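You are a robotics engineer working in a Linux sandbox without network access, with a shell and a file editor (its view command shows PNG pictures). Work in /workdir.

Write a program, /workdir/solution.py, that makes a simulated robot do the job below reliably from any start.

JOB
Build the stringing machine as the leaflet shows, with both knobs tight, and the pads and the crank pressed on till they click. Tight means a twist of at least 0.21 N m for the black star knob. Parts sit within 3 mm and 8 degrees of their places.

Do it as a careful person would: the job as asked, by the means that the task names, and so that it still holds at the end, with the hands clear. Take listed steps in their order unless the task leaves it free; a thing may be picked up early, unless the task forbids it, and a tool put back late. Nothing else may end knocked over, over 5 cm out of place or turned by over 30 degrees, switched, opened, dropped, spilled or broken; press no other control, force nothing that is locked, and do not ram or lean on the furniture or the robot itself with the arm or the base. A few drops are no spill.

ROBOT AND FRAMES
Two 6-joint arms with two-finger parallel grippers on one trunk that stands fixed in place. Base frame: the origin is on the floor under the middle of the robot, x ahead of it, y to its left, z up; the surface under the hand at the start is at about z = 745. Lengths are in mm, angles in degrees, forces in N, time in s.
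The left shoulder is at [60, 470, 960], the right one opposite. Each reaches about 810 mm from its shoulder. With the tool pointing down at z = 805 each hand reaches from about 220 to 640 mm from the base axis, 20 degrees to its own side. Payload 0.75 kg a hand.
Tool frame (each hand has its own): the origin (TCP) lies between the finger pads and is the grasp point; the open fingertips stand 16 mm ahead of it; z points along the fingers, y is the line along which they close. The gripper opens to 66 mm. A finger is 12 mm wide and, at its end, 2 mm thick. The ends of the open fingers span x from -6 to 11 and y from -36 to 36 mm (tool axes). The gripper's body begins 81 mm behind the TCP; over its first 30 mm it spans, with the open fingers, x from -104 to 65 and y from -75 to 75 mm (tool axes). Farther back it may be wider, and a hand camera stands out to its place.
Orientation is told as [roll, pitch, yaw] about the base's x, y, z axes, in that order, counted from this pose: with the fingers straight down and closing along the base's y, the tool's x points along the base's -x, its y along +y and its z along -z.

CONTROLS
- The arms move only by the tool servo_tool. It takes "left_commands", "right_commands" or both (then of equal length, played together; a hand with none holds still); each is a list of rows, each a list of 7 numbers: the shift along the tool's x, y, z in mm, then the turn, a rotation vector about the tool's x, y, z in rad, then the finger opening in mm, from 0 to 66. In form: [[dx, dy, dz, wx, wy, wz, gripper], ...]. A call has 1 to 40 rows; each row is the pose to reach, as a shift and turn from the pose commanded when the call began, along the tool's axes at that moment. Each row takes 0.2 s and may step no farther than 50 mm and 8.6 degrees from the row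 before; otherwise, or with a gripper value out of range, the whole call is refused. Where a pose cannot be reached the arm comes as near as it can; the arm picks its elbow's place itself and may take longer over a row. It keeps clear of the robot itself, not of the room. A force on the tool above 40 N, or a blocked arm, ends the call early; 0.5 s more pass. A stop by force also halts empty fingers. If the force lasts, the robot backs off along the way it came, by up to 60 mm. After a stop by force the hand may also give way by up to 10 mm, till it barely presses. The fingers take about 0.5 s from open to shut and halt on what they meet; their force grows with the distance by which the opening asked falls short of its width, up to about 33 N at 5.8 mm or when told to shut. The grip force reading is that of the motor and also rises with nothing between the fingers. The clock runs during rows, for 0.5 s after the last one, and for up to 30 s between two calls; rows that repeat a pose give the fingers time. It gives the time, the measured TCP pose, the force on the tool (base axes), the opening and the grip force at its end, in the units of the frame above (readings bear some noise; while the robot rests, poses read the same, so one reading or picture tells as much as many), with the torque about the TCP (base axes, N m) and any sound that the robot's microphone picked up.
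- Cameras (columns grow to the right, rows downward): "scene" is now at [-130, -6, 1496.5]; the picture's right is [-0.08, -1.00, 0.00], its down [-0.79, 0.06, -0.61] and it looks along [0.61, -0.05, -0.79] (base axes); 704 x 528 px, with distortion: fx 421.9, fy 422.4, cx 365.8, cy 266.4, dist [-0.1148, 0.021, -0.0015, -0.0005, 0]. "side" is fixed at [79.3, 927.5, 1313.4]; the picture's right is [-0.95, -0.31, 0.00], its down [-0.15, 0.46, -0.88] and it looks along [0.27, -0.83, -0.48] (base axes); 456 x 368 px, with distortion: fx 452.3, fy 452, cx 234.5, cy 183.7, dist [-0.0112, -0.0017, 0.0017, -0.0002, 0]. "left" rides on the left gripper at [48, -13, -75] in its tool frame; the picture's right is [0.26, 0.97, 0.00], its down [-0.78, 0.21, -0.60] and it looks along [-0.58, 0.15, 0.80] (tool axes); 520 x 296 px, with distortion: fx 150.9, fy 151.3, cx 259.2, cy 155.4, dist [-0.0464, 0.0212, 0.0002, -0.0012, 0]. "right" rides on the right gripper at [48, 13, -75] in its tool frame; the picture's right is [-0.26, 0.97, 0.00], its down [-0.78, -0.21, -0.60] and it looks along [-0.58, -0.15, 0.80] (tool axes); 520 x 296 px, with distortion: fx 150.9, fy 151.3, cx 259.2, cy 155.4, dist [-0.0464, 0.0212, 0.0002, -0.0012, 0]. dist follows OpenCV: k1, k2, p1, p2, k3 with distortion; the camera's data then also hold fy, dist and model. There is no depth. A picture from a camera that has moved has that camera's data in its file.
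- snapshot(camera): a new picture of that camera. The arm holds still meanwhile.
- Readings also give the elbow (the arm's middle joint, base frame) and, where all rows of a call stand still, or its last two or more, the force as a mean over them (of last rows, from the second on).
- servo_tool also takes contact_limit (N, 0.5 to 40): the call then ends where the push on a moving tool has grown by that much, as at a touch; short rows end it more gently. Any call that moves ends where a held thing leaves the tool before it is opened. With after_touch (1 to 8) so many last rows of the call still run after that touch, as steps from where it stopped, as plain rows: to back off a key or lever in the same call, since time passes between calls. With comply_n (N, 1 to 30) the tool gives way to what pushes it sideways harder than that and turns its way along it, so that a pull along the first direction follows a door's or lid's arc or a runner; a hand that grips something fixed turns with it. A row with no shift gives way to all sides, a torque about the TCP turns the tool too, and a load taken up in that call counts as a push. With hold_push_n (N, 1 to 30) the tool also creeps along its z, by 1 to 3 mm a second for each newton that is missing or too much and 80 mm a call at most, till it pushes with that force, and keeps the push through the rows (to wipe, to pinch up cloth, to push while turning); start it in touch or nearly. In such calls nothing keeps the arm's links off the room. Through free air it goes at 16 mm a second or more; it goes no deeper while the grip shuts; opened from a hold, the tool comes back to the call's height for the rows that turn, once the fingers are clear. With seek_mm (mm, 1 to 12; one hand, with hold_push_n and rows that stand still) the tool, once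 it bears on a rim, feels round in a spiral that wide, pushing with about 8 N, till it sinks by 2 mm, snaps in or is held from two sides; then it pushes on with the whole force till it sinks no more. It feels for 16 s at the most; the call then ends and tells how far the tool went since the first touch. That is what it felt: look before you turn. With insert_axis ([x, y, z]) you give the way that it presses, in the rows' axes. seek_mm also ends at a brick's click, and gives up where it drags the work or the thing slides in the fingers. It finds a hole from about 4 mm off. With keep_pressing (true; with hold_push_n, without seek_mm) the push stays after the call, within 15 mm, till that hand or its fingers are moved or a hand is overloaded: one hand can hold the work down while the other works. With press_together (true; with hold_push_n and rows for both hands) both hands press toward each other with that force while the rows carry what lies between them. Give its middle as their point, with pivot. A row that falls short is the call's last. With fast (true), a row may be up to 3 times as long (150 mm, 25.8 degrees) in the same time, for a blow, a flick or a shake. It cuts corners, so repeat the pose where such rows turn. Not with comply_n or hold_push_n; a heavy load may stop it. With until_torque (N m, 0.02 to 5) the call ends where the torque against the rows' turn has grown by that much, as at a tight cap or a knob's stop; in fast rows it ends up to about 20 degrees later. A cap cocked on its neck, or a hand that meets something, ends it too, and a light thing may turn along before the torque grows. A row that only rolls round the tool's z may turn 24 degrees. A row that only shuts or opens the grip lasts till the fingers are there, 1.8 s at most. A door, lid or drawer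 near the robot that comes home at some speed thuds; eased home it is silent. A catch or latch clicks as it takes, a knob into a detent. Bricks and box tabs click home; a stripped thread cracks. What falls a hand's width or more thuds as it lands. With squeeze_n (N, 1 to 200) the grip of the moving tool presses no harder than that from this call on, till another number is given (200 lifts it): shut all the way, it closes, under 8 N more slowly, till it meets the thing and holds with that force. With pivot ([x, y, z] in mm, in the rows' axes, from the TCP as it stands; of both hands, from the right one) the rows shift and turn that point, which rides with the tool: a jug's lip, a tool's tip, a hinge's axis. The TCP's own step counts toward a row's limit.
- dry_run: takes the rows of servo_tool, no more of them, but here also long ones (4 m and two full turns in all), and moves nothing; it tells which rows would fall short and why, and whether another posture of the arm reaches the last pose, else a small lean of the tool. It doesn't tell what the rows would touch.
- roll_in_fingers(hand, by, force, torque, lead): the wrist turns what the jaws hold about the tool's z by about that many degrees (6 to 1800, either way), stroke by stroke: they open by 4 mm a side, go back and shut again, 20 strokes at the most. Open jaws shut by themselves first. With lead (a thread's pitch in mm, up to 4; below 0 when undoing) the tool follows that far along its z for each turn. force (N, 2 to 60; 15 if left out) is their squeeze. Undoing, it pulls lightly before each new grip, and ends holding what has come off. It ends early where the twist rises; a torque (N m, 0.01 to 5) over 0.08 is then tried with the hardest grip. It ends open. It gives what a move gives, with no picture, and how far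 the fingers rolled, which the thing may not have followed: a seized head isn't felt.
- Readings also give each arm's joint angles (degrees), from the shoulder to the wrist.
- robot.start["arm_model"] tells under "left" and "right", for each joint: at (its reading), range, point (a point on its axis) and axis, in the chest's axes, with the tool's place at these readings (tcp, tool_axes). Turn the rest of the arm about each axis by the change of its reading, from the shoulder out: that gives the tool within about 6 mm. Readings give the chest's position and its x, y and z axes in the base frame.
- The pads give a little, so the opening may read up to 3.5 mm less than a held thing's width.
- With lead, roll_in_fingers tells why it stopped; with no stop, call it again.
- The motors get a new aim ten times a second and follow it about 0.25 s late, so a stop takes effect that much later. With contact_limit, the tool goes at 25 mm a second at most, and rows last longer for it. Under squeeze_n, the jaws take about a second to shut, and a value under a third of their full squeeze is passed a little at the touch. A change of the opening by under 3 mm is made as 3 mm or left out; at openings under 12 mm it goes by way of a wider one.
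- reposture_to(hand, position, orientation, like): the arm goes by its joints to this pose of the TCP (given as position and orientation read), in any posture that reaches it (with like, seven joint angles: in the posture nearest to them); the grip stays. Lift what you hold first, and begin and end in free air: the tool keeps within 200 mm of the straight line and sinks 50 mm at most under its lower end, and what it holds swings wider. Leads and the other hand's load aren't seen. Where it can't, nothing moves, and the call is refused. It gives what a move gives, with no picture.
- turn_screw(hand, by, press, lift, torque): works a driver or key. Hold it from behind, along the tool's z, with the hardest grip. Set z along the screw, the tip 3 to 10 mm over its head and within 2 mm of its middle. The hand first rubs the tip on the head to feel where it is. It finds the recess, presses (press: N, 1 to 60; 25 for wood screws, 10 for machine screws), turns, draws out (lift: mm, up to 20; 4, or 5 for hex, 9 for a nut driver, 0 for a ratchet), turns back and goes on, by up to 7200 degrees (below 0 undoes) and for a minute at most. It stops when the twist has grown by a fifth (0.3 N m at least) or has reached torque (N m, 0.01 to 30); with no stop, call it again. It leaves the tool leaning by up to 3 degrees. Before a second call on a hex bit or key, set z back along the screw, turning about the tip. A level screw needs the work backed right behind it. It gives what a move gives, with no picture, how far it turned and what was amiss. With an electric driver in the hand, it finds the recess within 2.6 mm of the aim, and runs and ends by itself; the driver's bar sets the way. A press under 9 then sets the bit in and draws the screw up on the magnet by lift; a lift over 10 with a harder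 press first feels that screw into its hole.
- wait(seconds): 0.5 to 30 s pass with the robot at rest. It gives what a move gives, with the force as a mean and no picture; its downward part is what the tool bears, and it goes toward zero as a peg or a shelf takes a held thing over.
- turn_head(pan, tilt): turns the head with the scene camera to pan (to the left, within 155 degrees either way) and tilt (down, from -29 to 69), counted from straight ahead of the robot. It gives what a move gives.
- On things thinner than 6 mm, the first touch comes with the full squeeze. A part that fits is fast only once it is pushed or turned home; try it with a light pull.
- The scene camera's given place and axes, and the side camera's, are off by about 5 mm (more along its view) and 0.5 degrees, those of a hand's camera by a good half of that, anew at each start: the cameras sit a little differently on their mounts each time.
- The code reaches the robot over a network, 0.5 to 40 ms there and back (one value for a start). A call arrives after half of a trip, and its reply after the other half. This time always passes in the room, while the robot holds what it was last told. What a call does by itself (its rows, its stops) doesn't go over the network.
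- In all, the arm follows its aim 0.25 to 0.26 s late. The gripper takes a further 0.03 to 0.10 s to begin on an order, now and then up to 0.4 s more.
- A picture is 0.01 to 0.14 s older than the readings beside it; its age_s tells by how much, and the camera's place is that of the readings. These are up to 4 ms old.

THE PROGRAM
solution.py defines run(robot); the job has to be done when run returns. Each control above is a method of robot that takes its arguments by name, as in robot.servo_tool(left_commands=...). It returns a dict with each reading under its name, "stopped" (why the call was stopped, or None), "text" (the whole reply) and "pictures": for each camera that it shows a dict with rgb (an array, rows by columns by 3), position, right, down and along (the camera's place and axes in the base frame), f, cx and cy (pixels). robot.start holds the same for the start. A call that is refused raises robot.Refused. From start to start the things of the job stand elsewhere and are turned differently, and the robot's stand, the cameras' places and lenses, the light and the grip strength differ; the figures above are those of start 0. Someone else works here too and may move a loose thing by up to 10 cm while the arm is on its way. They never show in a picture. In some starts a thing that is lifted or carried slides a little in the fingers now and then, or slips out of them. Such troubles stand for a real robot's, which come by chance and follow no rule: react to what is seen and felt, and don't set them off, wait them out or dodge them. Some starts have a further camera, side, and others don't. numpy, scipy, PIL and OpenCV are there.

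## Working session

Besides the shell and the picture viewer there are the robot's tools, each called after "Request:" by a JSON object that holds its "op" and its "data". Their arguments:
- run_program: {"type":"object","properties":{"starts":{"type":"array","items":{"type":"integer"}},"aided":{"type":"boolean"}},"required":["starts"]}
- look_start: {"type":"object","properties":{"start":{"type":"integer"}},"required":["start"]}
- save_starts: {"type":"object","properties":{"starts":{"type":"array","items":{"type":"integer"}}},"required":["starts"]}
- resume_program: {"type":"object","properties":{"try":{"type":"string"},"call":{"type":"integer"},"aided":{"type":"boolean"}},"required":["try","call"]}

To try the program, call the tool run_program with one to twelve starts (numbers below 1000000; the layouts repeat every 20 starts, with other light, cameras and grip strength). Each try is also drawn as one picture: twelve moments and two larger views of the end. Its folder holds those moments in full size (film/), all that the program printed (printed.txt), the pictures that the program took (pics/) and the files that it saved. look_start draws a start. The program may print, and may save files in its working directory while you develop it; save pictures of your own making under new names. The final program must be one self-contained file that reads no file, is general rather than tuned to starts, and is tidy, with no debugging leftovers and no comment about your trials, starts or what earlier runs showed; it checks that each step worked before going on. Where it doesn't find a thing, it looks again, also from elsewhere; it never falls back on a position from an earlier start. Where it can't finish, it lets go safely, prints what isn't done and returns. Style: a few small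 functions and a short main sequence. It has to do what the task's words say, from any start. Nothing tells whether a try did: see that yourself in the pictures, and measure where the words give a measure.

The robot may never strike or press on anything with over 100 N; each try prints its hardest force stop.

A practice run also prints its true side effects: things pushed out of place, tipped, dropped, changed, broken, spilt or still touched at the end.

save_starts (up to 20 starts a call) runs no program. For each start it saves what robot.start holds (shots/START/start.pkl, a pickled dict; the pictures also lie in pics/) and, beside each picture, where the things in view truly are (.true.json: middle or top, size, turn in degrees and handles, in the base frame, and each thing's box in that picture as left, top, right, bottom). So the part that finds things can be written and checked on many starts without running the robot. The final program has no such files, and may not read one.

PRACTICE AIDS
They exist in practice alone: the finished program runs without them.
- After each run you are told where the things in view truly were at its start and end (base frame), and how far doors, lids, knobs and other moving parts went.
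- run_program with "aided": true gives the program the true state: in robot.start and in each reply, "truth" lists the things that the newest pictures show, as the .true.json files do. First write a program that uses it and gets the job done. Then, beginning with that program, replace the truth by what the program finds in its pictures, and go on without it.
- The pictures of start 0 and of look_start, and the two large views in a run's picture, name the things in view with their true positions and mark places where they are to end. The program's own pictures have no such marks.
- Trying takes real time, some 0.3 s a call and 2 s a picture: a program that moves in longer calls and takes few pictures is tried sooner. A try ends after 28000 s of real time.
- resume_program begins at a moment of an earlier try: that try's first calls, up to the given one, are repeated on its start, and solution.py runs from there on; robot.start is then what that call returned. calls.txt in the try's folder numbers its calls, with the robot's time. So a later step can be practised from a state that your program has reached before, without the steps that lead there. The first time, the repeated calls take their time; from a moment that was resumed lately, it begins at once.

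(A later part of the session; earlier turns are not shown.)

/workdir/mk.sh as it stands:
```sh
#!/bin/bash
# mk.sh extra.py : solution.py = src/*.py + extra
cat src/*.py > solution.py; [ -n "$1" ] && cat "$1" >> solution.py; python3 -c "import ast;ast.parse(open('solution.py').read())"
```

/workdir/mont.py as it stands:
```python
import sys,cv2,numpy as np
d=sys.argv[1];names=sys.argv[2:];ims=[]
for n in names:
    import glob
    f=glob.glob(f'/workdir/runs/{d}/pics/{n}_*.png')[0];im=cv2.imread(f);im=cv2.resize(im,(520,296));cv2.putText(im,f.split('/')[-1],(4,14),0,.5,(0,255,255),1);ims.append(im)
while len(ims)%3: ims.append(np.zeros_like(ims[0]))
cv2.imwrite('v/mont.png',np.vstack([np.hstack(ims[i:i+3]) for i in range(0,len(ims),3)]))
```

View /workdir/v/mont.png

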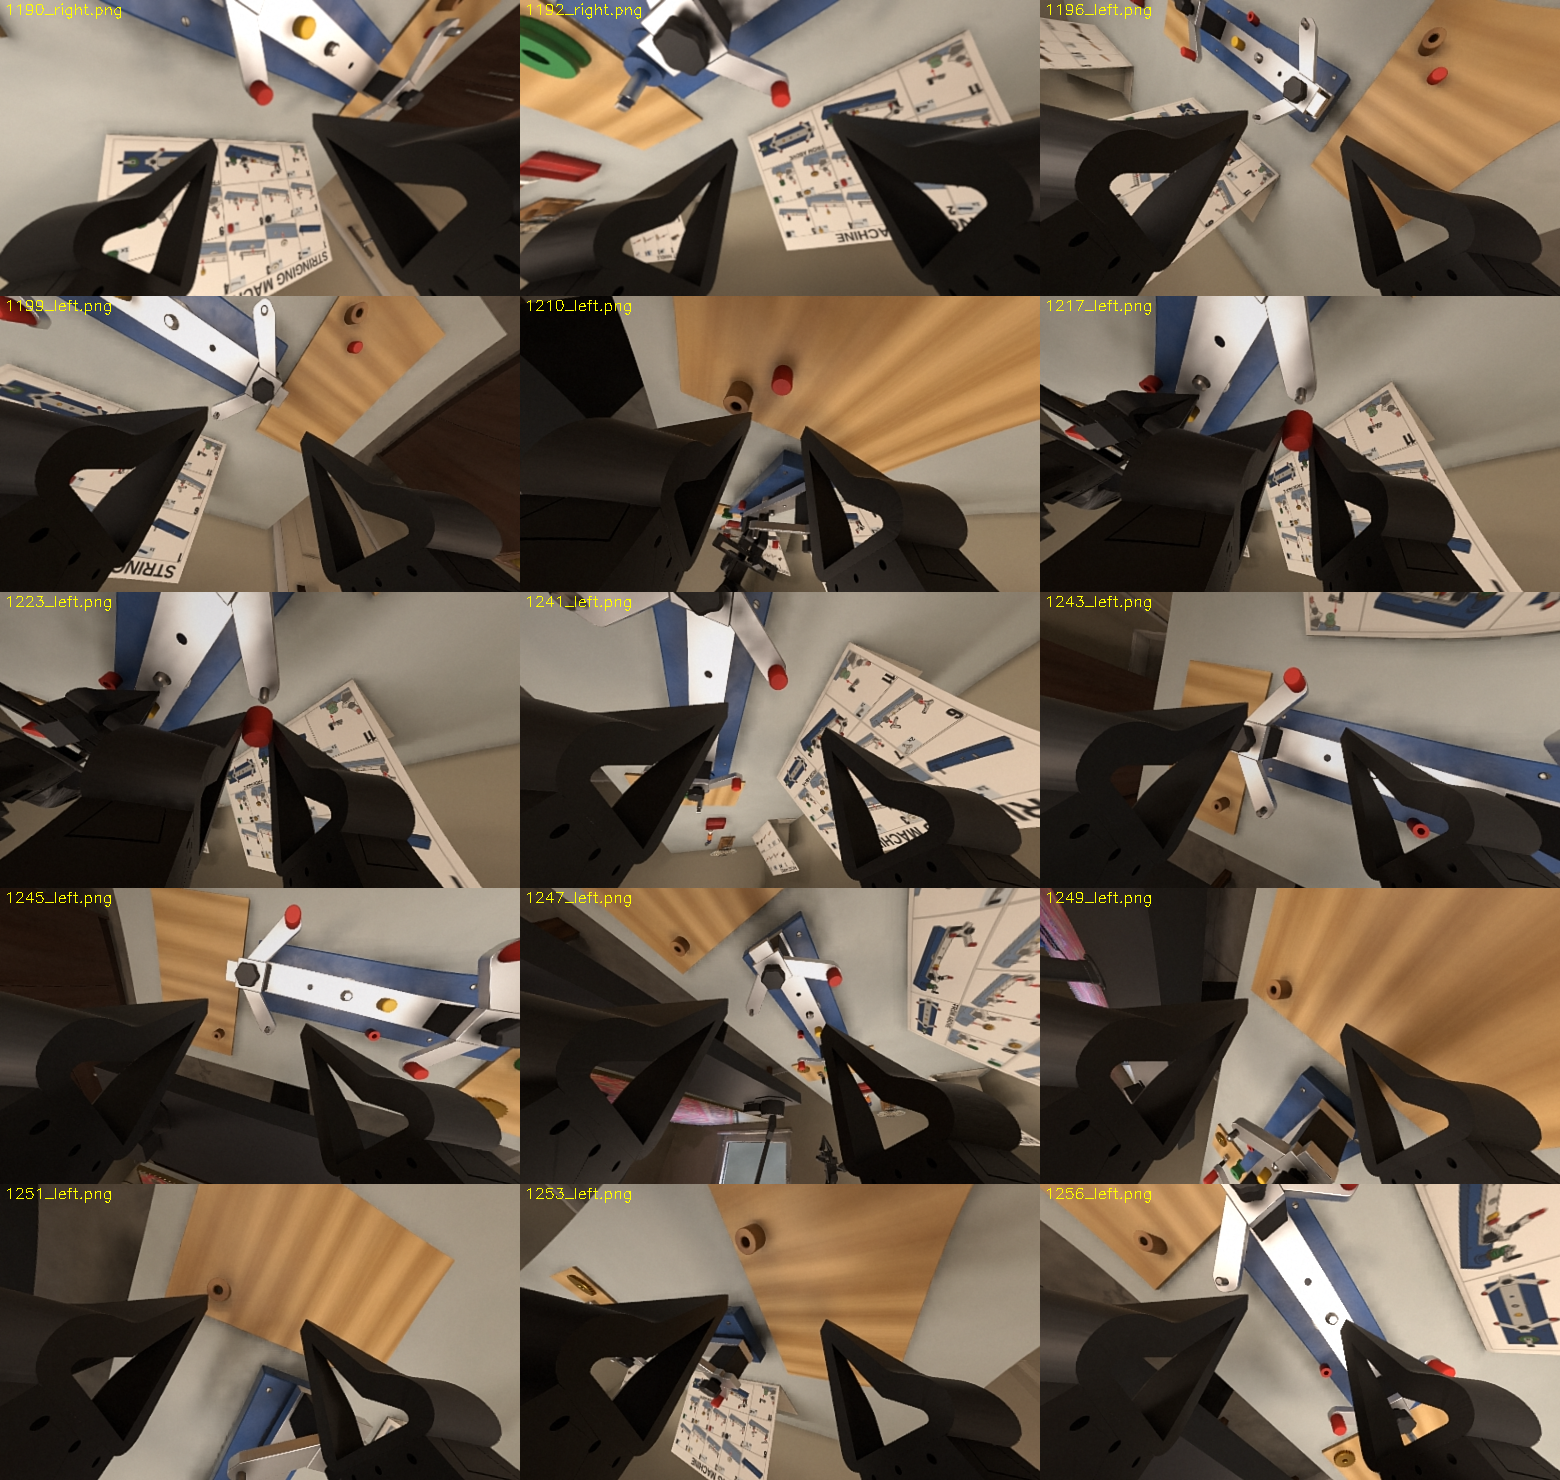

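```bash
cd /workdir && ls runs/058_start201/pics/*.png | sed 's/.*\///' | sort -n | awk -F_ '$1>860 && $1<1085' | tr '\n' ' '; python mont.py 058_start201 843 854 862 872 880 904 906 911 915 919 921 926 928 933 935
```

```text
862_right.png 872_right.png 880_right.png 904_right.png 906_right.png 911_left.png 915_right.png 919_left.png 921_left.png 926_right.png 928_right.png 933_left.png 935_left.png 937_left.png 939_left.png 942_right.png 944_right.png 946_right.png 948_right.png 951_left.png 953_left.png 955_left.png 958_left.png 962_right.png 964_right.png 966_right.png 968_right.png 970_right.png 973_right.png 975_right.png 977_right.png 980_right.png 983_left.png 985_left.png 987_left.png 989_left.png 991_left.png 993_left.png 995_left.png 998_left.png 1000_left.png 1002_left.png 1004_left.png 1008_right.png 1010_right.png 1021_right.png 1029_right.png 1035_right.png 1044_right.png 1052_right.png 1059_right.png 1078_right.png 1080_right.png 1082_right.png 1084_right.png 
```

View /workdir/v/mont.png

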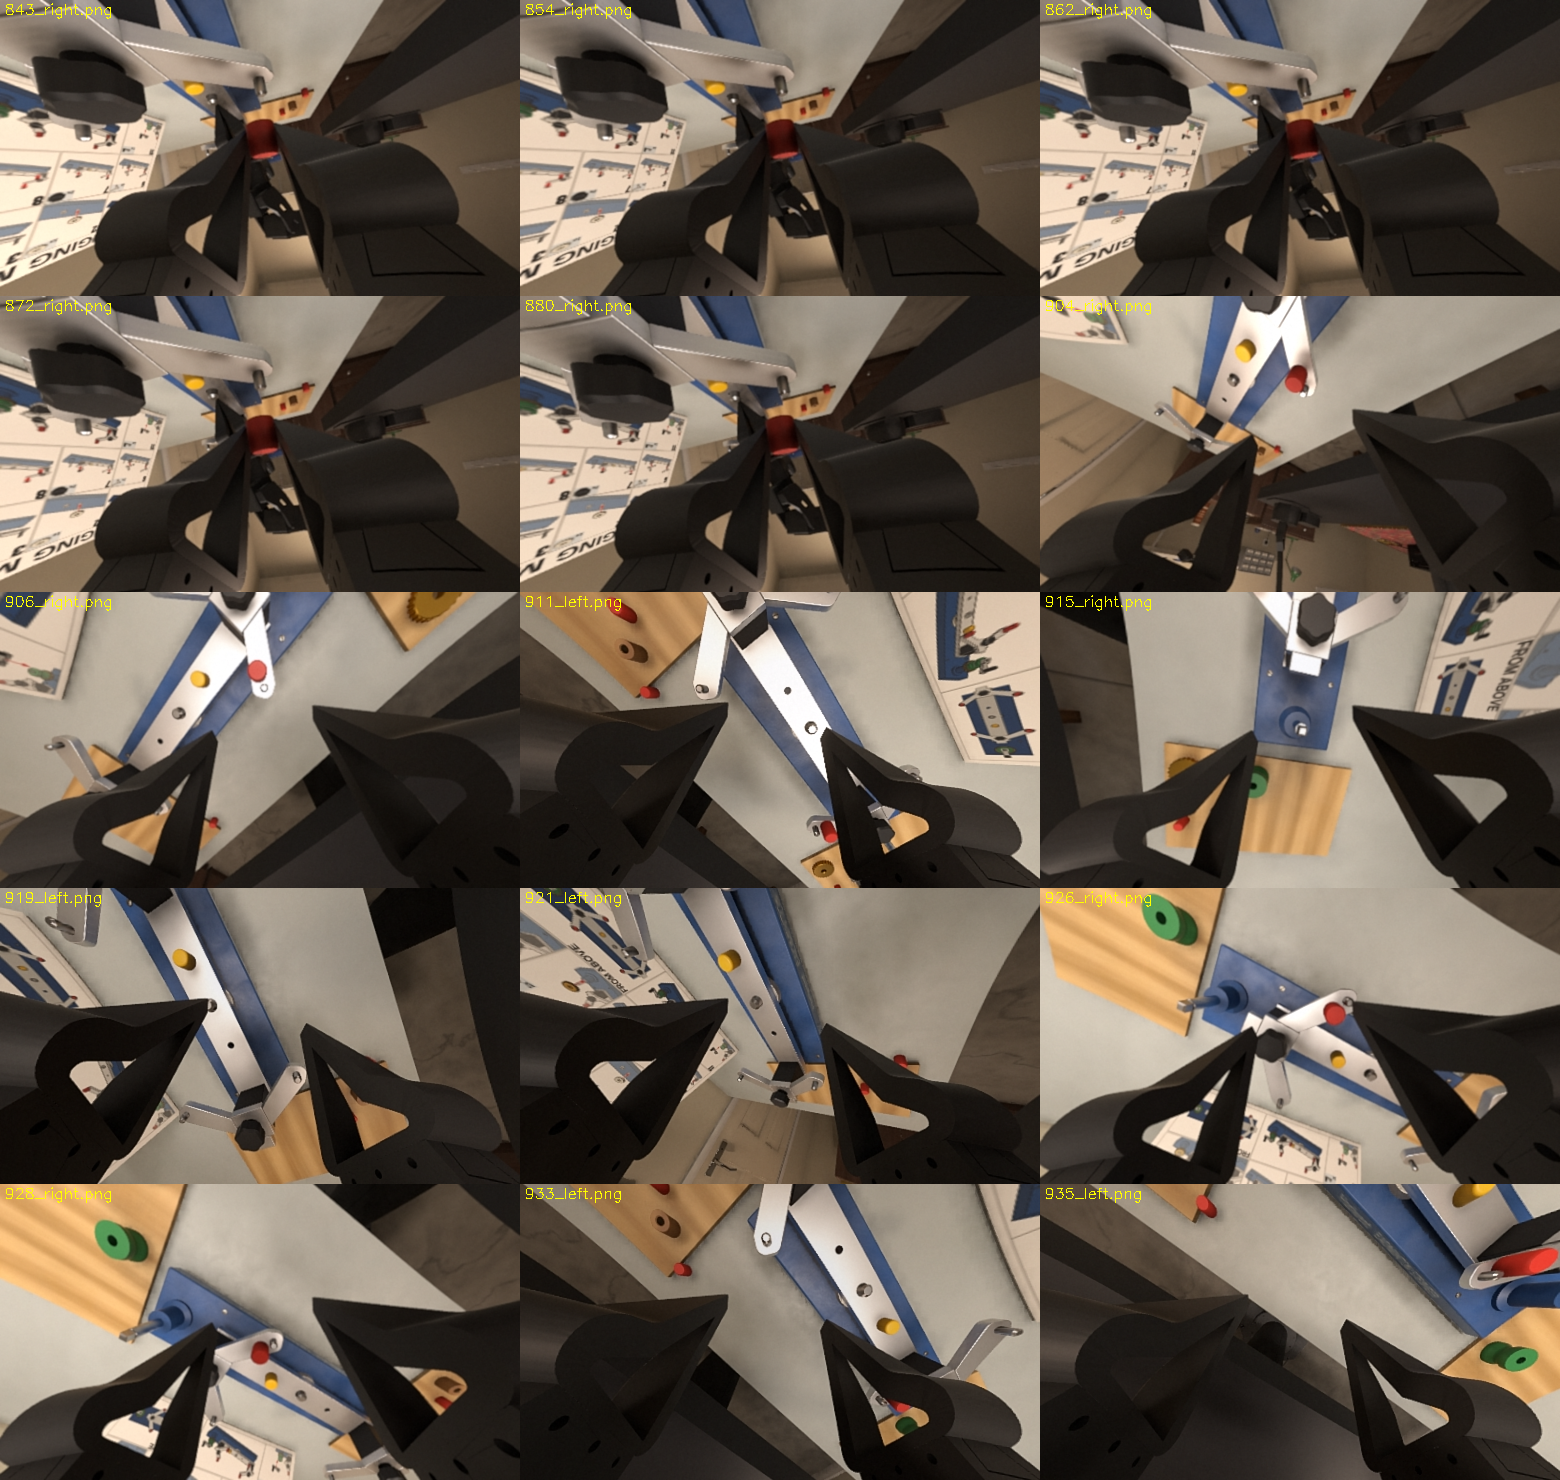

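```bash
cd /workdir && cat off.py; cat src/h_search.py; cat src/c_kin.py | head -70
```

```text
from lib import *
from vw import *
def draw(view,bodies,z=2,box=None,gam=.75,blockers=(),tag=''):
    im=(255*(view.rgb[:,:,::-1]/255.)**gam).astype(np.uint8)
    x0,y0,x1,y1=box or (0,0,im.shape[1],im.shape[0])
    im=cv2.resize(im[y0:y1,x0:x1],None,fx=z,fy=z,interpolation=cv2.INTER_CUBIC)
    if bodies:
      E=Edges(view,bodies,blockers)
      if len(E.at):
        E.search(1.5);tr=E.misfit(E.points(),1.2)[1]
        for k,u in enumerate(E.at):
            c=(0,255,0) if tr[k]>.15 else (255,0,255)
            x,y=np.round((u-[x0,y0]+.5)*z-.5).astype(int)
            if 0<=x<im.shape[1] and 0<=y<im.shape[0]: im[y:y+1+(z>2),x:x+1+(z>2)]=c
    cv2.putText(im,tag,(4,14),0,.5,(255,255,0))
    return im
def around(v,pt,r=60):
    h,w=v.rgb.shape[:2];u=v.pixels(np.array([pt]))[0].astype(int);x=np.clip(u[0]-r,0,w-2*r);y=np.clip(u[1]-r,0,h-2*r);return (x,y,x+2*r,y+2*r)
class FakeArm(Arm):
    def __init__(s,name,errors=None):
        s.name=name;s.side=1 if name=='left' else -1;s.errors=np.zeros(18) if errors is None else errors;s.guess=np.zeros(18);s.sure=np.diag(ERROR_SPREADS**-2);s.gap=66
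def load(run):
    L,k=pickle.load(open(glob.glob(f'/workdir/runs/{run}*/log.pkl')[0],'rb'))
    for l in L:
        v=l['v']=View(l['pic']);v.pose=v.guess=l['pose'];v.joints=l['joints'];v.gap=l['gap'];v.tool=l.get('tool')
        if v.tool is not None: v.blockers=[Body(FINGERS[s], v.tool @ pose((0, s * v.gap / 2, 0)), margin=2.5) for s in (1, -1)]
    return L,k


# ---------------------------------------------------------------- finding loose parts

CELL, BINS = 3.0, 8
FLOORS = (TABLE, TABLE + BOARD, TABLE + DECK, TABLE + DECK + 26)


def paints(view, base):
    """For each pixel, how much it looks like each of the parts' colours."""
    if view.paints is not None:
        return view.paints
    red, green, blue = np.moveaxis((view.smooth + 3) / (table_grey(view, base) + 3), 2, 0)
    light = (red + green + blue) / 3

    def over(value, limit, spread):
        return np.clip((value - limit) / spread + 0.5, 0, 1)

    plain = over(blue / red, 0.68, 0.2) * over(red / blue, 0.75, 0.2) * over(red / green, 0.8, 0.1)
    view.paints = np.dstack([over(red / green, 1.8, 0.4), over(green / blue, 2.15, 0.5) * over(green / red, 0.62, 0.1),
                             over(green / red, 1.25, 0.2) * over(green / blue, 1.2, 0.2), plain * over(-light, -0.55, 0.15),
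                             plain * over(light, 0.55, 0.15), over(red / blue, 1.5, 0.3) * over(green / red, 0.6, 0.1)]).astype(np.float16)
    return view.paints


class Evidence:
    """Colours and level edges in a grid of cells over the table, as a mean over several pictures."""

    def __init__(self, world, views, spots, height):
        self.corner = np.r_[spots[:, :2].min(0) - 60, TABLE]
        xs, ys = (np.arange(self.corner[k], spots[:, k].max() + 60, CELL) for k in (0, 1))
        self.grid = np.stack(np.meshgrid(xs, ys, indexing="ij"), -1)
        self.wanted = cKDTree(spots[:, :2]).query(self.grid)[0] < 50
        sums = np.zeros((int(height / CELL) + 1, len(xs), len(ys), 9), np.float32)
        covers = world.furniture[:1] + [part for part in world.built if part.shape is not BAR]
        for view in views:
            layers = np.dstack([paints(view, world.base), view.free_of(covers)]).astype(np.float32)
            for k, total in enumerate(sums):
                points = level(self.grid[::4, ::4].reshape(-1, 2) + 1.5 * CELL, TABLE + k * CELL)
                rays = points - view.pose[:3, 3]
                span = np.linalg.norm(rays, axis=1)
                worth = np.minimum(view.focal[0] / span, 0.7) ** 2 * np.clip(-rays[:, 2] / span * 2 - 0.9, 0, 1)
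                coarse = np.c_[view.pixels(points), worth].reshape(*self.grid[::4, ::4].shape[:2], 3).astype(np.float32)
                fine = cv2.resize(coarse, None, fx=4, fy=4)[:len(xs), :len(ys)]
                where = np.ascontiguousarray(fine[..., :2])
                colours = cv2.remap(view.smooth, where, None, cv2.INTER_LINEAR, borderMode=cv2.BORDER_REPLICATE)
                shares = np.dstack([cv2.remap(part, where, None, cv2.INTER_LINEAR) for part in (layers[..., :4], layers[..., 4:])])
                total += np.dstack([shares[..., :6], *self.steps(colours), 1 + 0 * fine[..., 2]]) * (shares[..., 6:] * fine[..., 2:])
        means = np.moveaxis(sums[..., :8] / (sums[..., 8:] + 0.08), -1, 0)
        turns = np.arange(BINS, dtype=np.float32) * 2 * np.pi / BINS
        self.maps = np.array([*means[:6], *(means[6] * np.cos(t) + means[7] * np.sin(t) for t in turns)], np.float32)

    @staticmethod
    def steps(colours):
        """The strength of the edges times the cosine and the sine of twice their heading."""
        dx, dy = (cv2.Sobel(np.sqrt(colours), cv2.CV_32F, *order) for order in ((0, 1), (1, 0)))
        xx, yy, xy = (cv2.transform(a * b, np.ones((1, 3))) for a, b in ((dx, dx), (dy, dy), (dx, dy)))
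        return (yy - xx) / (xx + yy + 12), -2 * xy / (xx + yy + 12)

    def score(self, kind, at):
        """How well the part fits at each cell, set at the given pose from there."""
        shape, turn = kind.shape, at[:3, :3]
        tangents = shape.tangents @ turn.T
        rows = np.flatnonzero(shape.sharp & (abs(tangents[:, 2]) < 0.3) & (np.maximum(shape.n0 @ turn[2], shape.n1 @ turn[2]) > 0.7))
        rows = rows[shape.hides(turn[2] * 1e3, shape.points[rows]) == 0]
        rows = rows[::len(rows) // 70 + 1]
        headings = np.round(np.arctan2(tangents[rows, 1], tangents[rows, 0]) / np.pi * BINS).astype(int) % BINS
        halo = carry(at, kind.halo)
        worth = 0.4 if kind.colour in (PALE, BROWN) else 1.0
        total = np.zeros(self.grid.shape[:2], np.float32)
        for points, channels, weight in ((carry(at, shape.points[rows]), 6 + headings, len(rows) / (len(rows) + 20)),
                                         (carry(at, kind.core), [kind.colour] * 99, worth),
                                         (halo[halo[:, 2] > 0], [kind.colour] * 99, -worth * (worth == 1))):
            for (i, j, k), channel in zip(np.round(points / CELL).astype(int), channels):
                cut = self.maps[channel, min(k, self.maps.shape[1] - 1), max(i, 0):, max(j, 0):]
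                part = total[max(-i, 0):, max(-j, 0):][:len(cut), :cut.shape[1]]
                part += cut[:len(part), :part.shape[1]] * np.float32(weight / len(points))
        return total

    def likely(self, kind, floors, count):
        """For the best few places, the best pose in each way of lying."""
        tries = []
        for rest in kind.rests:
            period = 360 / kind.turns if abs(rest[2, 2]) > 0.9 else 360
            yaws = np.arange(0, period, min(20, 330 / kind.shape.radius) if period > 15 else period)
            poses = [laid(kind.shape, spin(Z * yaw * DEG) @ rest, floor - TABLE) for yaw in yaws for floor in floors]
            scores = np.array([self.score(kind, at) for at in poses])
            tries.append((scores.max(0), scores.argmax(0), poses))
        best, places = np.where(self.wanted, np.max([t[0] for t in tries], 0), -9), []
        for _ in range(count):
            apart = np.linalg.norm(self.grid - self.grid[np.unravel_index(best.argmax(), best.shape)], axis=2)
            cells = [np.unravel_index(np.where(apart < 12, scores, -9).argmax(), apart.shape) for scores, _, _ in tries]
            places += [shifted(poses[which[cell]], np.r_[self.grid[cell], TABLE])
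                       for cell, (scores, which, poses) in zip(cells, tries) if scores[cell] > max(0.75 * best.max(), 0.4)]
            best[apart < max(16, 0.5 * kind.shape.radius)] = -9
        return places

    def rule_out(self, part):
        """Nothing else lies where this part does."""
        points = carry(part.pose, part.shape.points)[:, :2]
        self.wanted &= cKDTree(points).query(self.grid, distance_upper_bound=9)[0] > 8


def laid(shape, axes, floor):
    """The pose with these axes that has the shape's middle over the origin and its lowest point on the floor."""
    return pose(np.r_[-(axes @ shape.middle)[:2], floor - (shape.corners @ axes[2]).min()], axes)


def leanings(world, shape, at):
    """The pose set down on what is under it: as it is and, across an edge, also tipped toward the lower side."""
    middle, ways = carry(at, shape.middle), level(circle(1), 0)
    heights = world.ground(middle + ways * min(shape.radius, 50))
    downhill = unit((heights.mean() - heights) @ ways)
    poses = []
    for tilt in (0, 8, 18, 30)[:1 + 2 * (np.ptp(heights) > 0) + (np.ptp(heights) > 20)]:
        turned = pose(middle) @ pose(axes=spin(np.cross(Z, downhill) * tilt * DEG)) @ pose(-middle) @ at
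        points = carry(turned, shape.points)
        poses.append(shifted(turned, Z * (world.ground(points) - points[:, 2]).max()))
    return poses + [at] if abs(poses[0][2, 3] - at[2, 3]) > 3 else poses


def bore_on_top(pad, views, blockers):
    """Above zero if the pictures show the dark bore in the pad's top end rather than in its foot."""
    votes = 0.0
    for view, (height, sign) in itertools.product(views, ((0, -1), (20, 1))):
        points = carry(pad.pose, level(np.r_[circle(1.5, sides=8), circle(6.2, sides=8)], height))
        sight, pixels = view.pose[:3, 3] - points[0], view.pixels(points)
        if view.inside(pixels).all() and view.unhidden(points, blockers + view.blockers).all():
            middle, rim = np.median(view.colours(pixels)[:, 0].reshape(2, 8), axis=1)
            votes += sign * (0.78 - middle / (rim + 1)) * max(sign * pad.pose[:3, 2] @ unit(sight) - 0.3, 0) / (sight @ sight)
    return votes


def refit(world, part, views):
    """Fits a loose part to several pictures, lays it exactly level if it nearly is, and notes its merit."""
    kind, blockers = part.kind, world.things([part]) + world.furniture[:1]
    part.guess, part.sure = part.pose, sureness([6, 6, 4], [10, 10, 15])
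    fit(views, [part], blockers, (5, 3, 2, 1.5), still=True)
    if (kind.reversible and part.pose[2, 2] < 0) or (kind.name == "pad" and bore_on_top(part, views, blockers) > 0):
        part.pose = part.pose @ pose(2 * part.shape.middle, ON_HEAD)
    axes = part.pose[:3, :3]
    up = max((like[:3, :3] @ rest[2] for rest in kind.rests for like in kind.likes), key=lambda up: up @ axes[2])
    floor = min(FLOORS, key=lambda z: abs(z - carry(part.pose, part.shape.corners)[:, 2].min()))
    even = shifted(laid(part.shape, spin(np.cross(axes @ up, Z)) @ axes, floor), part.middle() * [1, 1, 0])
    part.even = abs(carry(even - part.pose, part.shape.corners)[:, 2]).max() < 2.6 + part.shape.radius / 80
    if part.even:
        part.pose = part.guess = even
        part.sure = sureness([4, 4, 0.05], [0.05, 0.05, 10])
        fit(views, [part], blockers, (2, 1.5), still=True)
    part.sure, part.merit = None, merit(world, part, views)
    part.pose = shifted(part.pose, Z * max(0, TABLE - carry(part.pose, part.shape.corners)[:, 2].min()))
    return part


def merit(world, part, views):
    """How well the pictures bear the part out, in its edges and its colour; 0 to 1."""
    blockers = world.things([part, *world.boards]) + world.furniture[:1]
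    borne, shown = agreement(views, [part], blockers)
    core, shares = carry(part.pose, part.kind.core), [0.5]
    for view in views:
        pixels = view.pixels(core)
        column, row = pixels[view.inside(pixels) & view.unhidden(core, blockers + view.blockers)].round().astype(int).T
        shares += list(paints(view, world.base)[row, column, part.kind.colour].astype(float))
    return borne / (shown + 3) * min(1, 0.4 + np.mean(shares))


def improved(world, part, views):
    """The part refitted, also turned by quarters about its thickest piece or slid along its length if that fits better."""
    best, centre = refit(world, Part(part.kind, part.pose), views), pose(part.kind.core.mean(0))
    changes = [centre @ pose(axes=spin(turn * 90 * DEG)) @ inverse(centre) for turn in (X, -X, Y, -Y, 2 * X, 2 * Y, Z / 3)
               if len(part.kind.rests) > 1] + [pose(X * by) for by in (-30, -20, -10, 10, 20, 30) if part.shape is BAR]
    for _ in range(2):
        start = best
        for change in changes:
            best = max(best, refit(world, Part(part.kind, start.pose @ change), views), key=lambda p: p.merit)
        if best.merit < start.merit + 0.03:
            break
    return best


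def best_views(views, spot, count=6):
    views = [view for view in views if view.inside(view.pixels(spot[None]), 8)[0] and view.unhidden(spot[None], view.blockers)[0]]
    return sorted(views, key=lambda view: np.sum((view.pose[:3, 3] - spot) ** 2) ** 1.5
                  / view.focal[0] ** 2 / max(view.pose[2, 3] - spot[2], 1))[:count]


def has_room(world, part):
    core = carry(part.pose, part.kind.core)
    return all(other.shape.distance(carry(inverse(other.pose), core), 0) > -1.5 for other in world.things())


def find_parts(world, views, spots, floors=FLOORS[:2]):
    """Adds to the loose parts those that are missing and that the views show near the spots."""
    evidence = Evidence(world, views, spots, max(floors) - TABLE + 48)
    for part in world.loose:
        evidence.rule_out(part)
    for kind in filter(world.lacking, KINDS.values()):
        found = []
        for at in evidence.likely(kind, floors, world.lacking(kind) + 2):
            seen = best_views(views, carry(at, kind.shape.middle))
            found += [refit(world, Part(kind, start), seen) for start in leanings(world, kind.shape, at) if seen]
        for part in sorted(found, key=lambda p: -p.merit):
            if world.lacking(kind) and part.merit > 0.3 and has_room(world, part):
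                part = part if part.plain() else improved(world, part, best_views(views, part.middle()))
                if part.merit > 0.42 and has_room(world, part):
                    world.loose.append(part)
                    evidence.rule_out(part)


# ---------------------------------------------------------------- the arms' kinematics

HAND_LENGTH = 199.7
LINKS = np.array([[0, 0, 0], [60, 0, 300], [0, 0, 0], [0, 0, 300], [0, 0, 0], [0, 0, HAND_LENGTH]])
JOINT_RANGE = np.array([[-175, -104, 2, -175, -105, -175], [175, 70, 178, 175, 126, 175]]) * DEG
POINTING_DOWN = np.diag([-1.0, 1, -1])


def shoulder(side):
    """side is 1 for the left arm and -1 for the right."""
    return np.array([60, 470 * side, 960.0])


def chain(side, joints):
    """The tool's pose, and each joint's axis and a point on it."""
    axes, points, turn, place = [], [], np.eye(3), shoulder(side)
    for axis, angle, link in zip((-side * Z, Y, Y, -side * Z, Y, -side * Z), joints, LINKS):
        axes.append(turn @ axis)
        points.append(place)
        turn = turn @ spin(axis * angle)
        place = place + turn @ link
    return pose(place, turn), np.array(axes), np.array(points)


def joints_for(side, tool):
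    """The elbow-up joint angles for a tool pose, or for a stack of them; out of reach, those of the stretched arm."""
    x, y, z = np.moveaxis(tool[..., :3, 3] - HAND_LENGTH * tool[..., :3, 2] - shoulder(side), -1, 0)
    azimuth, reach = np.arctan2(y, x), np.hypot(x, y)
    upper, crook = np.hypot(60, 300), np.arctan2(60, 300)
    bend = np.arccos(np.clip((reach ** 2 + z ** 2 - upper ** 2 - 300 ** 2) / (600 * upper), -1, 1))
    lift = np.arctan2(reach, z) - np.arctan2(300 * np.sin(bend), upper + 300 * np.cos(bend))
    ca, sa, cp, sp = np.cos(azimuth), np.sin(azimuth), np.cos(lift + bend), np.sin(lift + bend)
    forearm = np.stack([cp * ca, cp * sa, -sp, -sa, ca, 0 * ca, sp * ca, sp * sa, cp], -1).reshape(*x.shape, 3, 3)
    rest = forearm @ tool[..., :3, :3]
    return np.stack([-side * azimuth, lift - crook, bend + crook, -side * np.arctan2(rest[..., 1, 2], rest[..., 0, 2]),
                     np.arccos(np.clip(rest[..., 2, 2], -1, 1)), -side * np.arctan2(rest[..., 2, 1], -rest[..., 2, 0])], -1)


def wrist_place(joints):
    """How far out from the shoulder and how far over it the wrist is."""
    upper, fore = joints[..., 1], joints[..., 1] + joints[..., 2]
    return 60 * np.cos(upper) + 300 * (np.sin(upper) + np.sin(fore)), 300 * (np.cos(upper) + np.cos(fore)) - 60 * np.sin(upper)


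def joint_steps(side, joints, point):
    """The step (6 x 6) that a point riding with the hand makes for each joint's turn."""
    _, axes, points = chain(side, joints)
    return np.c_[np.cross(axes, point - points), axes].T


def pose_as_read(position, orientation):
    return pose(position, Rotation.from_euler("xyz", orientation, degrees=True).as_matrix() @ POINTING_DOWN)


def camera_mount(side):
    axes = np.array([[side * 0.256, 0.9667, 0], [-0.7755, side * 0.2053, -0.597], [-0.5772, side * 0.1528, 0.8022]])
    return pose((48, -13 * side, -75), Rotation.from_matrix(axes.T).as_matrix())
```

```bash
cd /workdir && ./mk.sh dbg.py
```

```text
(no output)
```

Request:
{"op": "run_program", "data": {"starts": [201,221], "aided": true}}

```text
start 201: the program ran to its end; ended at 2888 s after 1079 calls; force stops 0; side effects: none; picture: runs/059_start201/film.png
truly, at the start (base frame, mm): white bearing ring middle [271.0, 392.0, 758.0], turned -53.0 degrees; turntable bar middle [339.0, 0.0, 786.0], turned 106.0 degrees; yellow lock pin middle [313.0, 297.0, 775.0], turned 96.0 degrees; black tower middle [435.0, 438.0, 773.0], turned 83.0 degrees; support fork middle [638.0, 312.0, 763.0], turned -84.0 degrees; black tower middle [421.0, -476.0, 776.0], turned -59.0 degrees; support fork middle [597.0, -343.0, 765.0], turned -100.0 degrees; toothed wheel middle [320.0, -325.0, 759.0], turned 44.0 degrees; green string drum middle [435.0, -320.0, 771.0], turned 89.0 degrees; black star knob middle [464.0, 329.0, 765.0], turned 161.0 degrees; red side pad middle [370.0, 296.0, 764.0], turned -42.0 degrees; red side pad middle [309.0, 215.0, 755.0], turned 140.0 degrees; black star knob middle [451.0, -393.0, 765.0], turned 89.0 degrees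; red side pad middle [278.0, -507.0, 754.0], turned -39.0 degrees; red side pad middle [311.0, -422.0, 764.0], turned -17.0 degrees; winding crank middle [370.0, -424.0, 774.0], turned -91.0 degrees
truly, at the end (base frame, mm): white bearing ring middle [486.0, 24.0, 785.0], turned 56.0 degrees; turntable bar middle [487.0, 25.0, 832.0], turned 90.0 degrees; yellow lock pin middle [486.0, -35.0, 804.0], turned -88.0 degrees; black tower middle [487.0, 175.0, 827.0], turned -180.0 degrees; support fork middle [487.0, 166.0, 861.0], turned -90.0 degrees; black tower middle [485.0, -124.0, 827.0], turned -180.0 degrees; support fork middle [486.0, -116.0, 861.0], turned 90.0 degrees; toothed wheel middle [486.0, -212.0, 829.0], turned 44.0 degrees; green string drum middle [486.0, -211.0, 851.0], turned 94.0 degrees; black star knob middle [487.0, 175.0, 871.0], turned 121.0 degrees; red side pad middle [557.0, 133.0, 870.0], turned -135.0 degrees; red side pad middle [417.0, 133.0, 870.0], turned 18.0 degrees; black star knob middle [486.0, -125.0, 871.0], turned -58.0 degrees; red side pad middle [416.0, -82.0, 870.0], turned -115.0 degrees; red side pad middle [556.0, -83.0, 870.0], turned -47.0 degrees; winding crank middle [486.0, -237.0, 889.0], turned -89.0 degrees
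1079 the stringing machine is built
calls 1079 robot 2888 s real 1973 s MB 451

start 221: the program ran to its end; ended at 2762 s after 1008 calls; force stops 0; side effects: none; picture: runs/059_start221/film.png
truly, at the start (base frame, mm): white bearing ring middle [271.0, 392.0, 758.0], turned -53.0 degrees; turntable bar middle [339.0, 0.0, 786.0], turned 106.0 degrees; yellow lock pin middle [313.0, 297.0, 775.0], turned 96.0 degrees; black tower middle [435.0, 438.0, 773.0], turned 83.0 degrees; support fork middle [638.0, 313.0, 763.0], turned -84.0 degrees; black tower middle [421.0, -475.0, 776.0], turned -59.0 degrees; support fork middle [597.0, -343.0, 765.0], turned -100.0 degrees; toothed wheel middle [320.0, -325.0, 759.0], turned 44.0 degrees; green string drum middle [435.0, -320.0, 771.0], turned 89.0 degrees; black star knob middle [464.0, 329.0, 765.0], turned 161.0 degrees; red side pad middle [370.0, 296.0, 764.0], turned -42.0 degrees; red side pad middle [309.0, 216.0, 755.0], turned 140.0 degrees; black star knob middle [451.0, -393.0, 765.0], turned 89.0 degrees; red side pad middle [278.0, -507.0, 754.0], turned -39.0 degrees; red side pad middle [311.0, -422.0, 764.0], turned -17.0 degrees; winding crank middle [370.0, -424.0, 774.0], turned -91.0 degrees
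truly, at the end (base frame, mm): white bearing ring middle [486.0, 25.0, 785.0], turned 57.0 degrees; turntable bar middle [487.0, 25.0, 832.0], turned 90.0 degrees; yellow lock pin middle [487.0, -35.0, 804.0], turned -62.0 degrees; black tower middle [487.0, 175.0, 827.0], turned -90.0 degrees; support fork middle [486.0, 166.0, 861.0], turned -90.0 degrees; black tower middle [487.0, -126.0, 827.0], turned -180.0 degrees; support fork middle [487.0, -116.0, 861.0], turned 90.0 degrees; toothed wheel middle [486.0, -211.0, 829.0], turned 44.0 degrees; green string drum middle [485.0, -212.0, 851.0], turned 101.0 degrees; black star knob middle [487.0, 175.0, 871.0], turned 124.0 degrees; red side pad middle [556.0, 133.0, 870.0], turned -133.0 degrees; red side pad middle [416.0, 133.0, 870.0], turned 26.0 degrees; black star knob middle [487.0, -125.0, 871.0], turned -55.0 degrees; red side pad middle [417.0, -83.0, 870.0], turned -135.0 degrees; red side pad middle [557.0, -83.0, 870.0], turned -46.0 degrees; winding crank middle [486.0, -236.0, 889.0], turned -90.0 degrees
1008 the stringing machine is built
calls 1008 robot 2762 s real 1854 s MB 450
```

```bash
cd /workdir && cp sol_058.py solution.py; for s in 201 221; do echo == $s; sed -n '/===== pad/,/===== wheel/p' runs/059_start$s/trace.txt | grep -v "every row" | cut -c1-170; done; sed -n 700,905p runs/058_start201/calls.txt | awk '{printf "%s:%s%s ", $1,$2,substr($4,1,2)}'
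```

```text
== 201
616/1804 ===== pad
620/1816 gauge fork 0.6 [ 0.2  0.3  0.  -0.  -0.  -0.3] m 0.62 T[-0.8 -1.7  0.3] y88 t0
631/1845 inspect pad 0.65 False [ 283.5 -514.   754.2] [-0.6 -0.8 -0. ] T[-0.8 -0.7 -0.2] y-39 t90
677/1863 take pad right True merit 0.64 lean 10 open 36 gap 16.8 [ 283.5 -514.6  753.9]
684/1876 put moved [-0.3 -0.1 -0.7]/0 T[ 1.4 -1.1  0.4] y-28 t88 bar -0.2 [ 325.9 -457.9  762.9] [-0.5 -0.9  0. ]
692/1901 inspect pad 0.54 True [ 320.6 -467.3  762.9] [-0.5 -0.9 -0. ] T[ 0.1 -0.4  0.1] y-30 t90
705/1926   bear left 18.0 F[-0.3  0.2 25.2]
711/1946 take pad right True merit 0.72 lean 40 open 36 gap 16.8 [ 322.2 -467.6  762.9]
717/1970   feel moved [ 0.2 -3.1  2.5]/7 T[ 0.3 -1.6  1. ] y-115 t3 bar -1.3 lean 57 set [ 0.2 -1.2] end [ 0.  -1.9] lv 13 -1.8
725/1985   peck moved [-0.2  0.1  0.7]/0 T[-0.3 -4.5  2.7] y-115 t5 bar -1.3 lean 50 set [-0.5 -0.3] end [0.6 1.8] lv 8 1.4
732/1999   peck moved [ 0.1 -2.7  2.4]/8 T[-0.8 -1.7  0.7] y-115 t3 bar -1.7 lean 57 set [ 0.1 -0.2] end [0.7 0.9] lv 12 -1.3
741/2013   peck moved [-0.1 -2.9  1.5]/10 T[ 0.3 -2.2  1. ] y-116 t5 bar -1.7 lean 60 set [-0.3  0.8] end [0.1 1.7] lv 12 -6.8
742/2015  lower True [ 0.2  2.2  3.3  0.6 -0.4 -0.2] F[-2.1 -0.7  5.4]
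750/2028   bear right 3 F[ 2.1  1.3 26.4]
751/2030   bear right 3 F[ 0.   1.2 29.2]
752/2032   bear right 3 F[ 0.9  2.6 30.9]
753/2033  press None F[-0.3 -0.9  5.2]
763/2063 gauge pad 1.9 [ 0.6  0.6  0.  -0.   0.  -0. ] m 0.62 T[-1.7 -1.3  2.1] y-117 t0
772/2097   bear left 18.0 F[-6.4  5.9 21.8]
781/2116    > heard: snap
781/2116   bear right 3 F[-0.8 -3.5 17.7]
782/2117  press None F[-1.7 -2.2  7. ]
791/2144 gauge pad 0.9 [ 0.5  0.4  0.  -0.   0.  -0. ] m 0.58 T[-0.6 -1.6  1.1] y-117 t0
791/2144 ===== pad
795/2154 gauge fork 0.4 [ 0.2  0.5  0.  -0.  -0.   0.1] m 0.58 T[ 0.4 -1.8  0.3] y88 t0
803/2185   bear left 18.0 F[ 1.1 -3.3 27.1]
809/2205 take pad right True merit 0.67 lean 20 open 36 gap 16.8 [ 317.4 -429.2  764. ]
815/2227   feel moved [ 0.   0.5 -0.5]/0 T[-0.1 -1.8  0.2] y-48 t0 bar -2.1 lean 19 set [-0.8 -1.1] end [1.1 0.7] lv 13 -0.6
822/2236   peck moved [-0.   0.5 -0.4]/0 T[ 0.5 -2.   0.1] y-48 t0 bar -1.7 lean 19 set [ 0.  -0.1] end [0.1 0.7] lv 12 -7.1
823/2238  lower True [ 1.4  0.9  2.1  0.3 -0.3  0. ] F[7.1 5.6 7.4]
826/2243    > heard: snap
826/2243   bear right 3 F[-3.8 -4.4 14.7]
827/2244  press None F[-14.7 -11.3   3.8]
837/2272 gauge pad -0.1 [-0.5 -0.2 -0.  -0.  -0.  -0. ] m 0.64 T[ 0.2 -2.   1.1] y-48 t0
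837/2272 ===== pad
843/2296 gauge fork 0.5 [ 0.1 -0.4  0.  -0.  -0.  -0. ] m 0.66 T[-0.4 -2.3  0.3] y-91 t0
851/2327   bear right 18.0 F[ 3.3  2.2 25.7]
858/2346 take pad left True merit 0.70 lean 20 open 36 gap 16.8 [374.6 289.7 764. ]
865/2369   feel moved [ 0.2 -0.4  0.1]/0 T[ 0.6 -3.1 -0.9] y-137 t0 bar -1.2 lean 19 set [ 0.7 -1.2] end [ 3.1 -1.7] lv 13 0.4
873/2380   peck moved [ 0.3 -0.4  0.1]/0 T[ 0.1 -2.  -0.4] y-136 t0 bar -1.9 lean 19 set [-0.2  0.3] end [ 0.2 -0.2] lv 13 -6.8
874/2382  lower True [ 1.1 -0.5  3.4 -0.3 -0.5 -0.1] F[2.2 0.  7.1]
878/2388    > heard: snap
878/2388   bear left 3 F[-3.9  4.  14.6]
879/2390  press None F[ 6.6 -2.7  7.7]
889/2417 gauge pad 0.0 [-0.5  0.4  0.   0.  -0.  -0.2] m 0.70 T[-0.8 -1.9  1.1] y-136 t0
889/2417 ===== pad
893/2425 gauge fork -0.6 [-0.  -0.3  0.   0.   0.   0.1] m 0.62 T[ 0.3 -2.3  0.3] y-90 t0
903/2460   bear right 18.0 F[-5.5 -6.  24.5]
911/2480 take pad left True merit 0.69 lean 9 open 36 gap 16.8 [313.1 207.8 755. ]
917/2496   feel moved [ 0.4 -0.6  1.1]/0 T[ 2.5 -3.1 -1.3] y22 t0 bar -1.1 lean 10 set [-0.4  0.5] end [ 1.1 -1.6] lv 13 1.3
924/2506   peck moved [ 0.4 -0.5  1.2]/0 T[ 1.8 -2.9 -1.6] y21 t2 bar -1.1 lean 10 set [ 0.1 -0.5] end [ 2.  -2.5] lv 14 -1.2
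931/2515   peck moved [ 0.5 -0.6  1.4]/0 T[ 1.8 -3.1 -0.8] y18 t7 bar -0.9 lean 9 set [0.4 0.1] end [-2.  -2.9] lv 14 -7.0
932/2516  lower True [-1.3 -2.1  3.3 -0.2  0.1  0.1] F[-1.6 -0.4  8.2]
937/2525    > heard: snap
937/2525   bear left 3 F[-2.   0.5 19.1]
938/2526  press None F[ 0.8 -0.2  6.8]
948/2555 gauge pad 1.1 [ 0.2 -0.1  0.   0.   0.   0. ] m 0.64 T[ 0.4 -1.5  1.1] y17 t0
948/2555 ===== wheel
== 221
613/1815 ===== pad
617/1823 gauge fork 0.7 [ 0.7  0.2  0.  -0.  -0.  -0.3] m 0.62 T[1.2 0.1 0.2] y88 t0
628/1856 inspect pad 0.73 True [ 280.1 -508.9  753.9] [-0.6 -0.8 -0. ] T[2.2 0.8 0.1] y-39 t90
669/1872 take pad right True merit 0.66 lean 9 open 36 gap 16.6 [ 279.6 -509.1  753.9]
676/1885 put moved [-0.2  0.1 -0.3]/0 T[3.6 1.2 1.2] y-30 t90 bar -0.2 [ 323.1 -452.9  762.9] [-0.5 -0.9  0. ]
684/1909 inspect pad 0.77 True [ 318.2 -461.3  762.9] [-0.5 -0.9 -0. ] T[2.1 1.3 0.1] y-30 t90
698/1936   bear left 18.0 F[ 2.5 -1.1 27. ]
706/1960 take pad right True merit 0.71 lean 40 open 36 gap 16.6 [ 319.6 -461.   762.9]
712/1981   feel moved [0.  0.1 0.7]/0 T[1.  1.1 1.1] y-135 t0 bar -1.1 lean 49 set [-0.  1.] end [-0.3  2.5] lv 13 -1.2
719/1992   peck moved [0.  0.1 0.7]/0 T[0.4 0.3 2.8] y-137 t0 bar -1.9 lean 49 set [0.2 0.3] end [-1.   0.8] lv 11 -5.7
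720/1994  lower True [-0.8  1.1  2.7  0.3 -0.2  0.1] F[-0.1 -0.8  8.1]
724/2001    > heard: snap
724/2001   bear right 3 F[-4.  -3.6 15.8]
725/2002  press None F[-0.1 -0.9  5.1]
735/2032 gauge pad 0.7 [ 0.2  0.7  0.  -0.   0.  -0.1] m 0.65 T[0.8 0.6 1. ] y-138 t0
735/2032 ===== pad
739/2039 gauge fork 1.4 [ 0.3  0.1  0.  -0.  -0.  -0.2] m 0.66 T[0.6 1.1 0.3] y87 t0
747/2071   bear left 18.0 F[ 1.4 -0.4 26.6]
753/2091 take pad right True merit 0.73 lean 20 open 36 gap 16.5 [ 314.6 -423.5  764. ]
759/2113   feel moved [-0.1  0.1 -0.8]/0 T[0.8 0.8 0.5] y-48 t0 bar -2.3 lean 20 set [-1.4 -0.2] end [-0.1  1.2] lv 12 -0.1
769/2128   peck moved [-0.1  0.1 -0.8]/0 T[1.  0.7 0.9] y-48 t0 bar -2.0 lean 20 set [-0.   0.2] end [0.  0.5] lv 12 -6.3
770/2130  lower True [ 1.1  0.9  1.9  0.3 -0.3 -0. ] F[6.8 3.9 7.2]
774/2136    > heard: snap
774/2136   bear right 3 F[ 6.7  3.2 18. ]
775/2138  press None F[-14.2 -11.1   2.7]
785/2166 gauge pad 0.4 [-0.3 -0.4  0.   0.  -0.   0.2] m 0.68 T[1.4 1.2 1.1] y-48 t0
785/2166 ===== pad
791/2189 gauge fork 0.5 [-0.  -0.4  0.  -0.  -0.  -0.2] m 0.59 T[0.7 1.2 0.3] y-92 t0
799/2221   bear right 18.0 F[ 6.   7.6 26.6]
806/2240 take pad left True merit 0.63 lean 19 open 36 gap 16.5 [374.  295.1 764. ]
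813/2263   feel moved [ 0.1 -0.1  0.7]/0 T[ 1.4 -1.5 -0.3] y-136 t0 bar -1.5 lean 19 set [-0.3  0.2] end [ 1.6 -0.9] lv 13 0.9
822/2276   peck moved [ 0.2 -0.2  0.8]/0 T[ 1.5 -1.5 -1. ] y-135 t0 bar -1.2 lean 20 set [0.6 0.2] end [2.7 0. ] lv 14 -2.8
830/2288   peck moved [ 0.1 -0.2  0.7]/0 T[ 1.7 -0.6 -0.9] y-134 t1 bar -2.0 lean 20 set [-0.  -0.2] end [ 0.5 -1. ] lv 14 -9.6
831/2289  lower True [ 1.  -0.6  2.2 -0.2 -0.5 -0.1] F[ 3.9 -0.2  7.8]
835/2296    > heard: snap
835/2296   bear left 3 F[-2.1  1.7 16.1]
836/2297  press None F[ 5.7 -2.   8.4]
846/2325 gauge pad -0.7 [-0.6  0.2 -0.   0.  -0.  -0.1] m 0.62 T[0.8 1.  1.1] y-134 t0
846/2325 ===== pad
850/2333 gauge fork 0.6 [-0.3 -0.1  0.   0.   0.   0.1] m 0.51 T[0.6 1.1 0.3] y-91 t0
860/2369   bear right 18.0 F[ 3.4  4.7 22.4]
869/2390 take pad left True merit 0.64 lean 10 open 36 gap 16.8 [312.7 214.6 755. ]
875/2406   feel moved [ 0.  -0.3 -0.4]/0 T[0.5 0.4 0.9] y25 t1 bar -1.3 lean 9 set [-1.3 -0.7] end [-0.8 -1.3] lv 13 -0.5
881/2414   peck moved [-0.  -0.3 -0.4]/0 T[1.1 0.2 0.5] y24 t1 bar -1.3 lean 9 set [-0.  -0.3] end [-0.9 -1.1] lv 12 -5.5
882/2416  lower True [-0.9 -1.   2.6 -0.3  0.4 -0.1] F[ 0.5 -0.4  6.3]
886/2423    > heard: snap
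886/2423   bear left 3 F[ 1.2 -0.5 18.8]
887/2424  press None F[-0.4  1.3  7.8]
897/2452 gauge pad 1.0 [ 0.1 -0.2  0.   0.   0.   0.1] m 0.56 T[0.8 0.1 1.1] y24 t0
897/2452 ===== wheel
700:1938.0dr 701:1946.8se 702:1948.5se 703:1948.5sn 704:1954.0se 705:1954.0sn 706:1954.7dr 707:1954.7dr 708:1954.7dr 709:1954.7dr 710:1960.9se 711:1969.7se 712:1973.4se 713:1974.9se 714:1976.6se 715:1978.3se 716:1984.7se 717:1984.7sn 718:1987.8se 719:1989.3se 720:1990.8se 721:1994.5se 722:1995.7se 723:2000.0se 724:2008.8se 725:2015.8se 726:2015.8sn 727:2017.6se 728:2019.2se 729:2021.7se 730:2024.4se 731:2025.5se 732:2025.5sn 733:2027.2se 734:2028.7se 735:2030.2se 736:2031.7se 737:2034.6se 738:2037.1se 739:2038.5se 740:2038.5sn 741:2039.9se 742:2041.4se 743:2042.9se 744:2045.7se 745:2047.2se 746:2049.7se 747:2051.0se 748:2051.0sn 749:2052.7se 750:2054.2se 751:2055.8se 752:2057.3se 753:2060.0se 754:2061.7se 755:2064.2se 756:2065.6se 757:2065.6sn 758:2067.3se 759:2068.8se 760:2071.3se 761:2072.8se 762:2075.3se 763:2076.4se 764:2076.4sn 765:2078.1se 766:2079.6se 767:2082.3se 768:2084.0se 769:2086.5se 770:2087.7se 771:2087.7sn 772:2089.3se 773:2090.9se 774:2092.4se 775:2093.9se 776:2095.4se 777:2096.9se 778:2099.8se 779:2101.5se 780:2104.0se 781:2105.4se 782:2105.4sn 783:2107.0se 784:2108.5se 785:2110.1se 786:2111.6se 787:2113.1se 788:2114.6se 789:2117.3se 790:2119.0se 791:2121.5se 792:2122.6se 793:2122.6sn 794:2124.3se 795:2125.8se 796:2127.3se 797:2130.0se 798:2131.9se 799:2134.4se 800:2135.6se 801:2135.6sn 802:2137.2se 803:2138.8se 804:2140.2se 805:2141.8se 806:2143.4se 807:2146.3se 808:2147.8se 809:2150.3se 810:2151.4se 811:2151.4sn 812:2153.1se 813:2154.6se 814:2156.1se 815:2158.6se 816:2160.1se 817:2162.7se 818:2164.0se 819:2164.0sn 820:2165.4se 821:2167.0se 822:2168.5se 823:2170.8se 824:2172.3se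 825:2174.0se 826:2175.7se 827:2177.4se 828:2179.1se 829:2180.8se 830:2182.5se 831:2184.2se 832:2185.9se 833:2187.7se 834:2189.0se 835:2190.9se 836:2193.2se 837:2195.0se 838:2196.5se 839:2205.1se 840:2208.8se 841:2212.9se 842:2212.9sn 843:2218.9se 844:2218.9sn 845:2227.9se 846:2230.8se 847:2239.5se 848:2242.8se 849:2242.8sn 850:2251.5se 851:2255.2se 852:2263.4se 853:2263.4sn 854:2277.3se 855:2286.0se 856:2287.1se 857:2287.1sn 858:2292.1se 859:2292.1sn 860:2300.8se 861:2303.9se 862:2312.5se 863:2313.4se 864:2313.4sn 865:2316.1se 866:2316.1sn 867:2325.1se 868:2333.8se 869:2335.4se 870:2335.4sn 871:2337.5se 872:2337.5sn 873:2342.8se 874:2342.8sn 875:2349.2se 876:2349.2sn 877:2357.7se 878:2363.5se 879:2363.5sn 880:2366.0se 881:2366.0sn 882:2367.9se 883:2367.9sn 884:2373.2se 885:2373.2sn 886:2383.7se 887:2391.7se 888:2391.7sn 889:2394.6se 890:2394.6sn 891:2399.1se 892:2399.1sn 893:2408.2se 894:2408.9se 895:2408.9sn 896:2417.6se 897:2421.3se 898:2424.0se 899:2424.0sn 900:2426.5se 901:2426.5sn 902:2430.4se 903:2430.4sn 904:2434.1se 905:2434.1sn 
```

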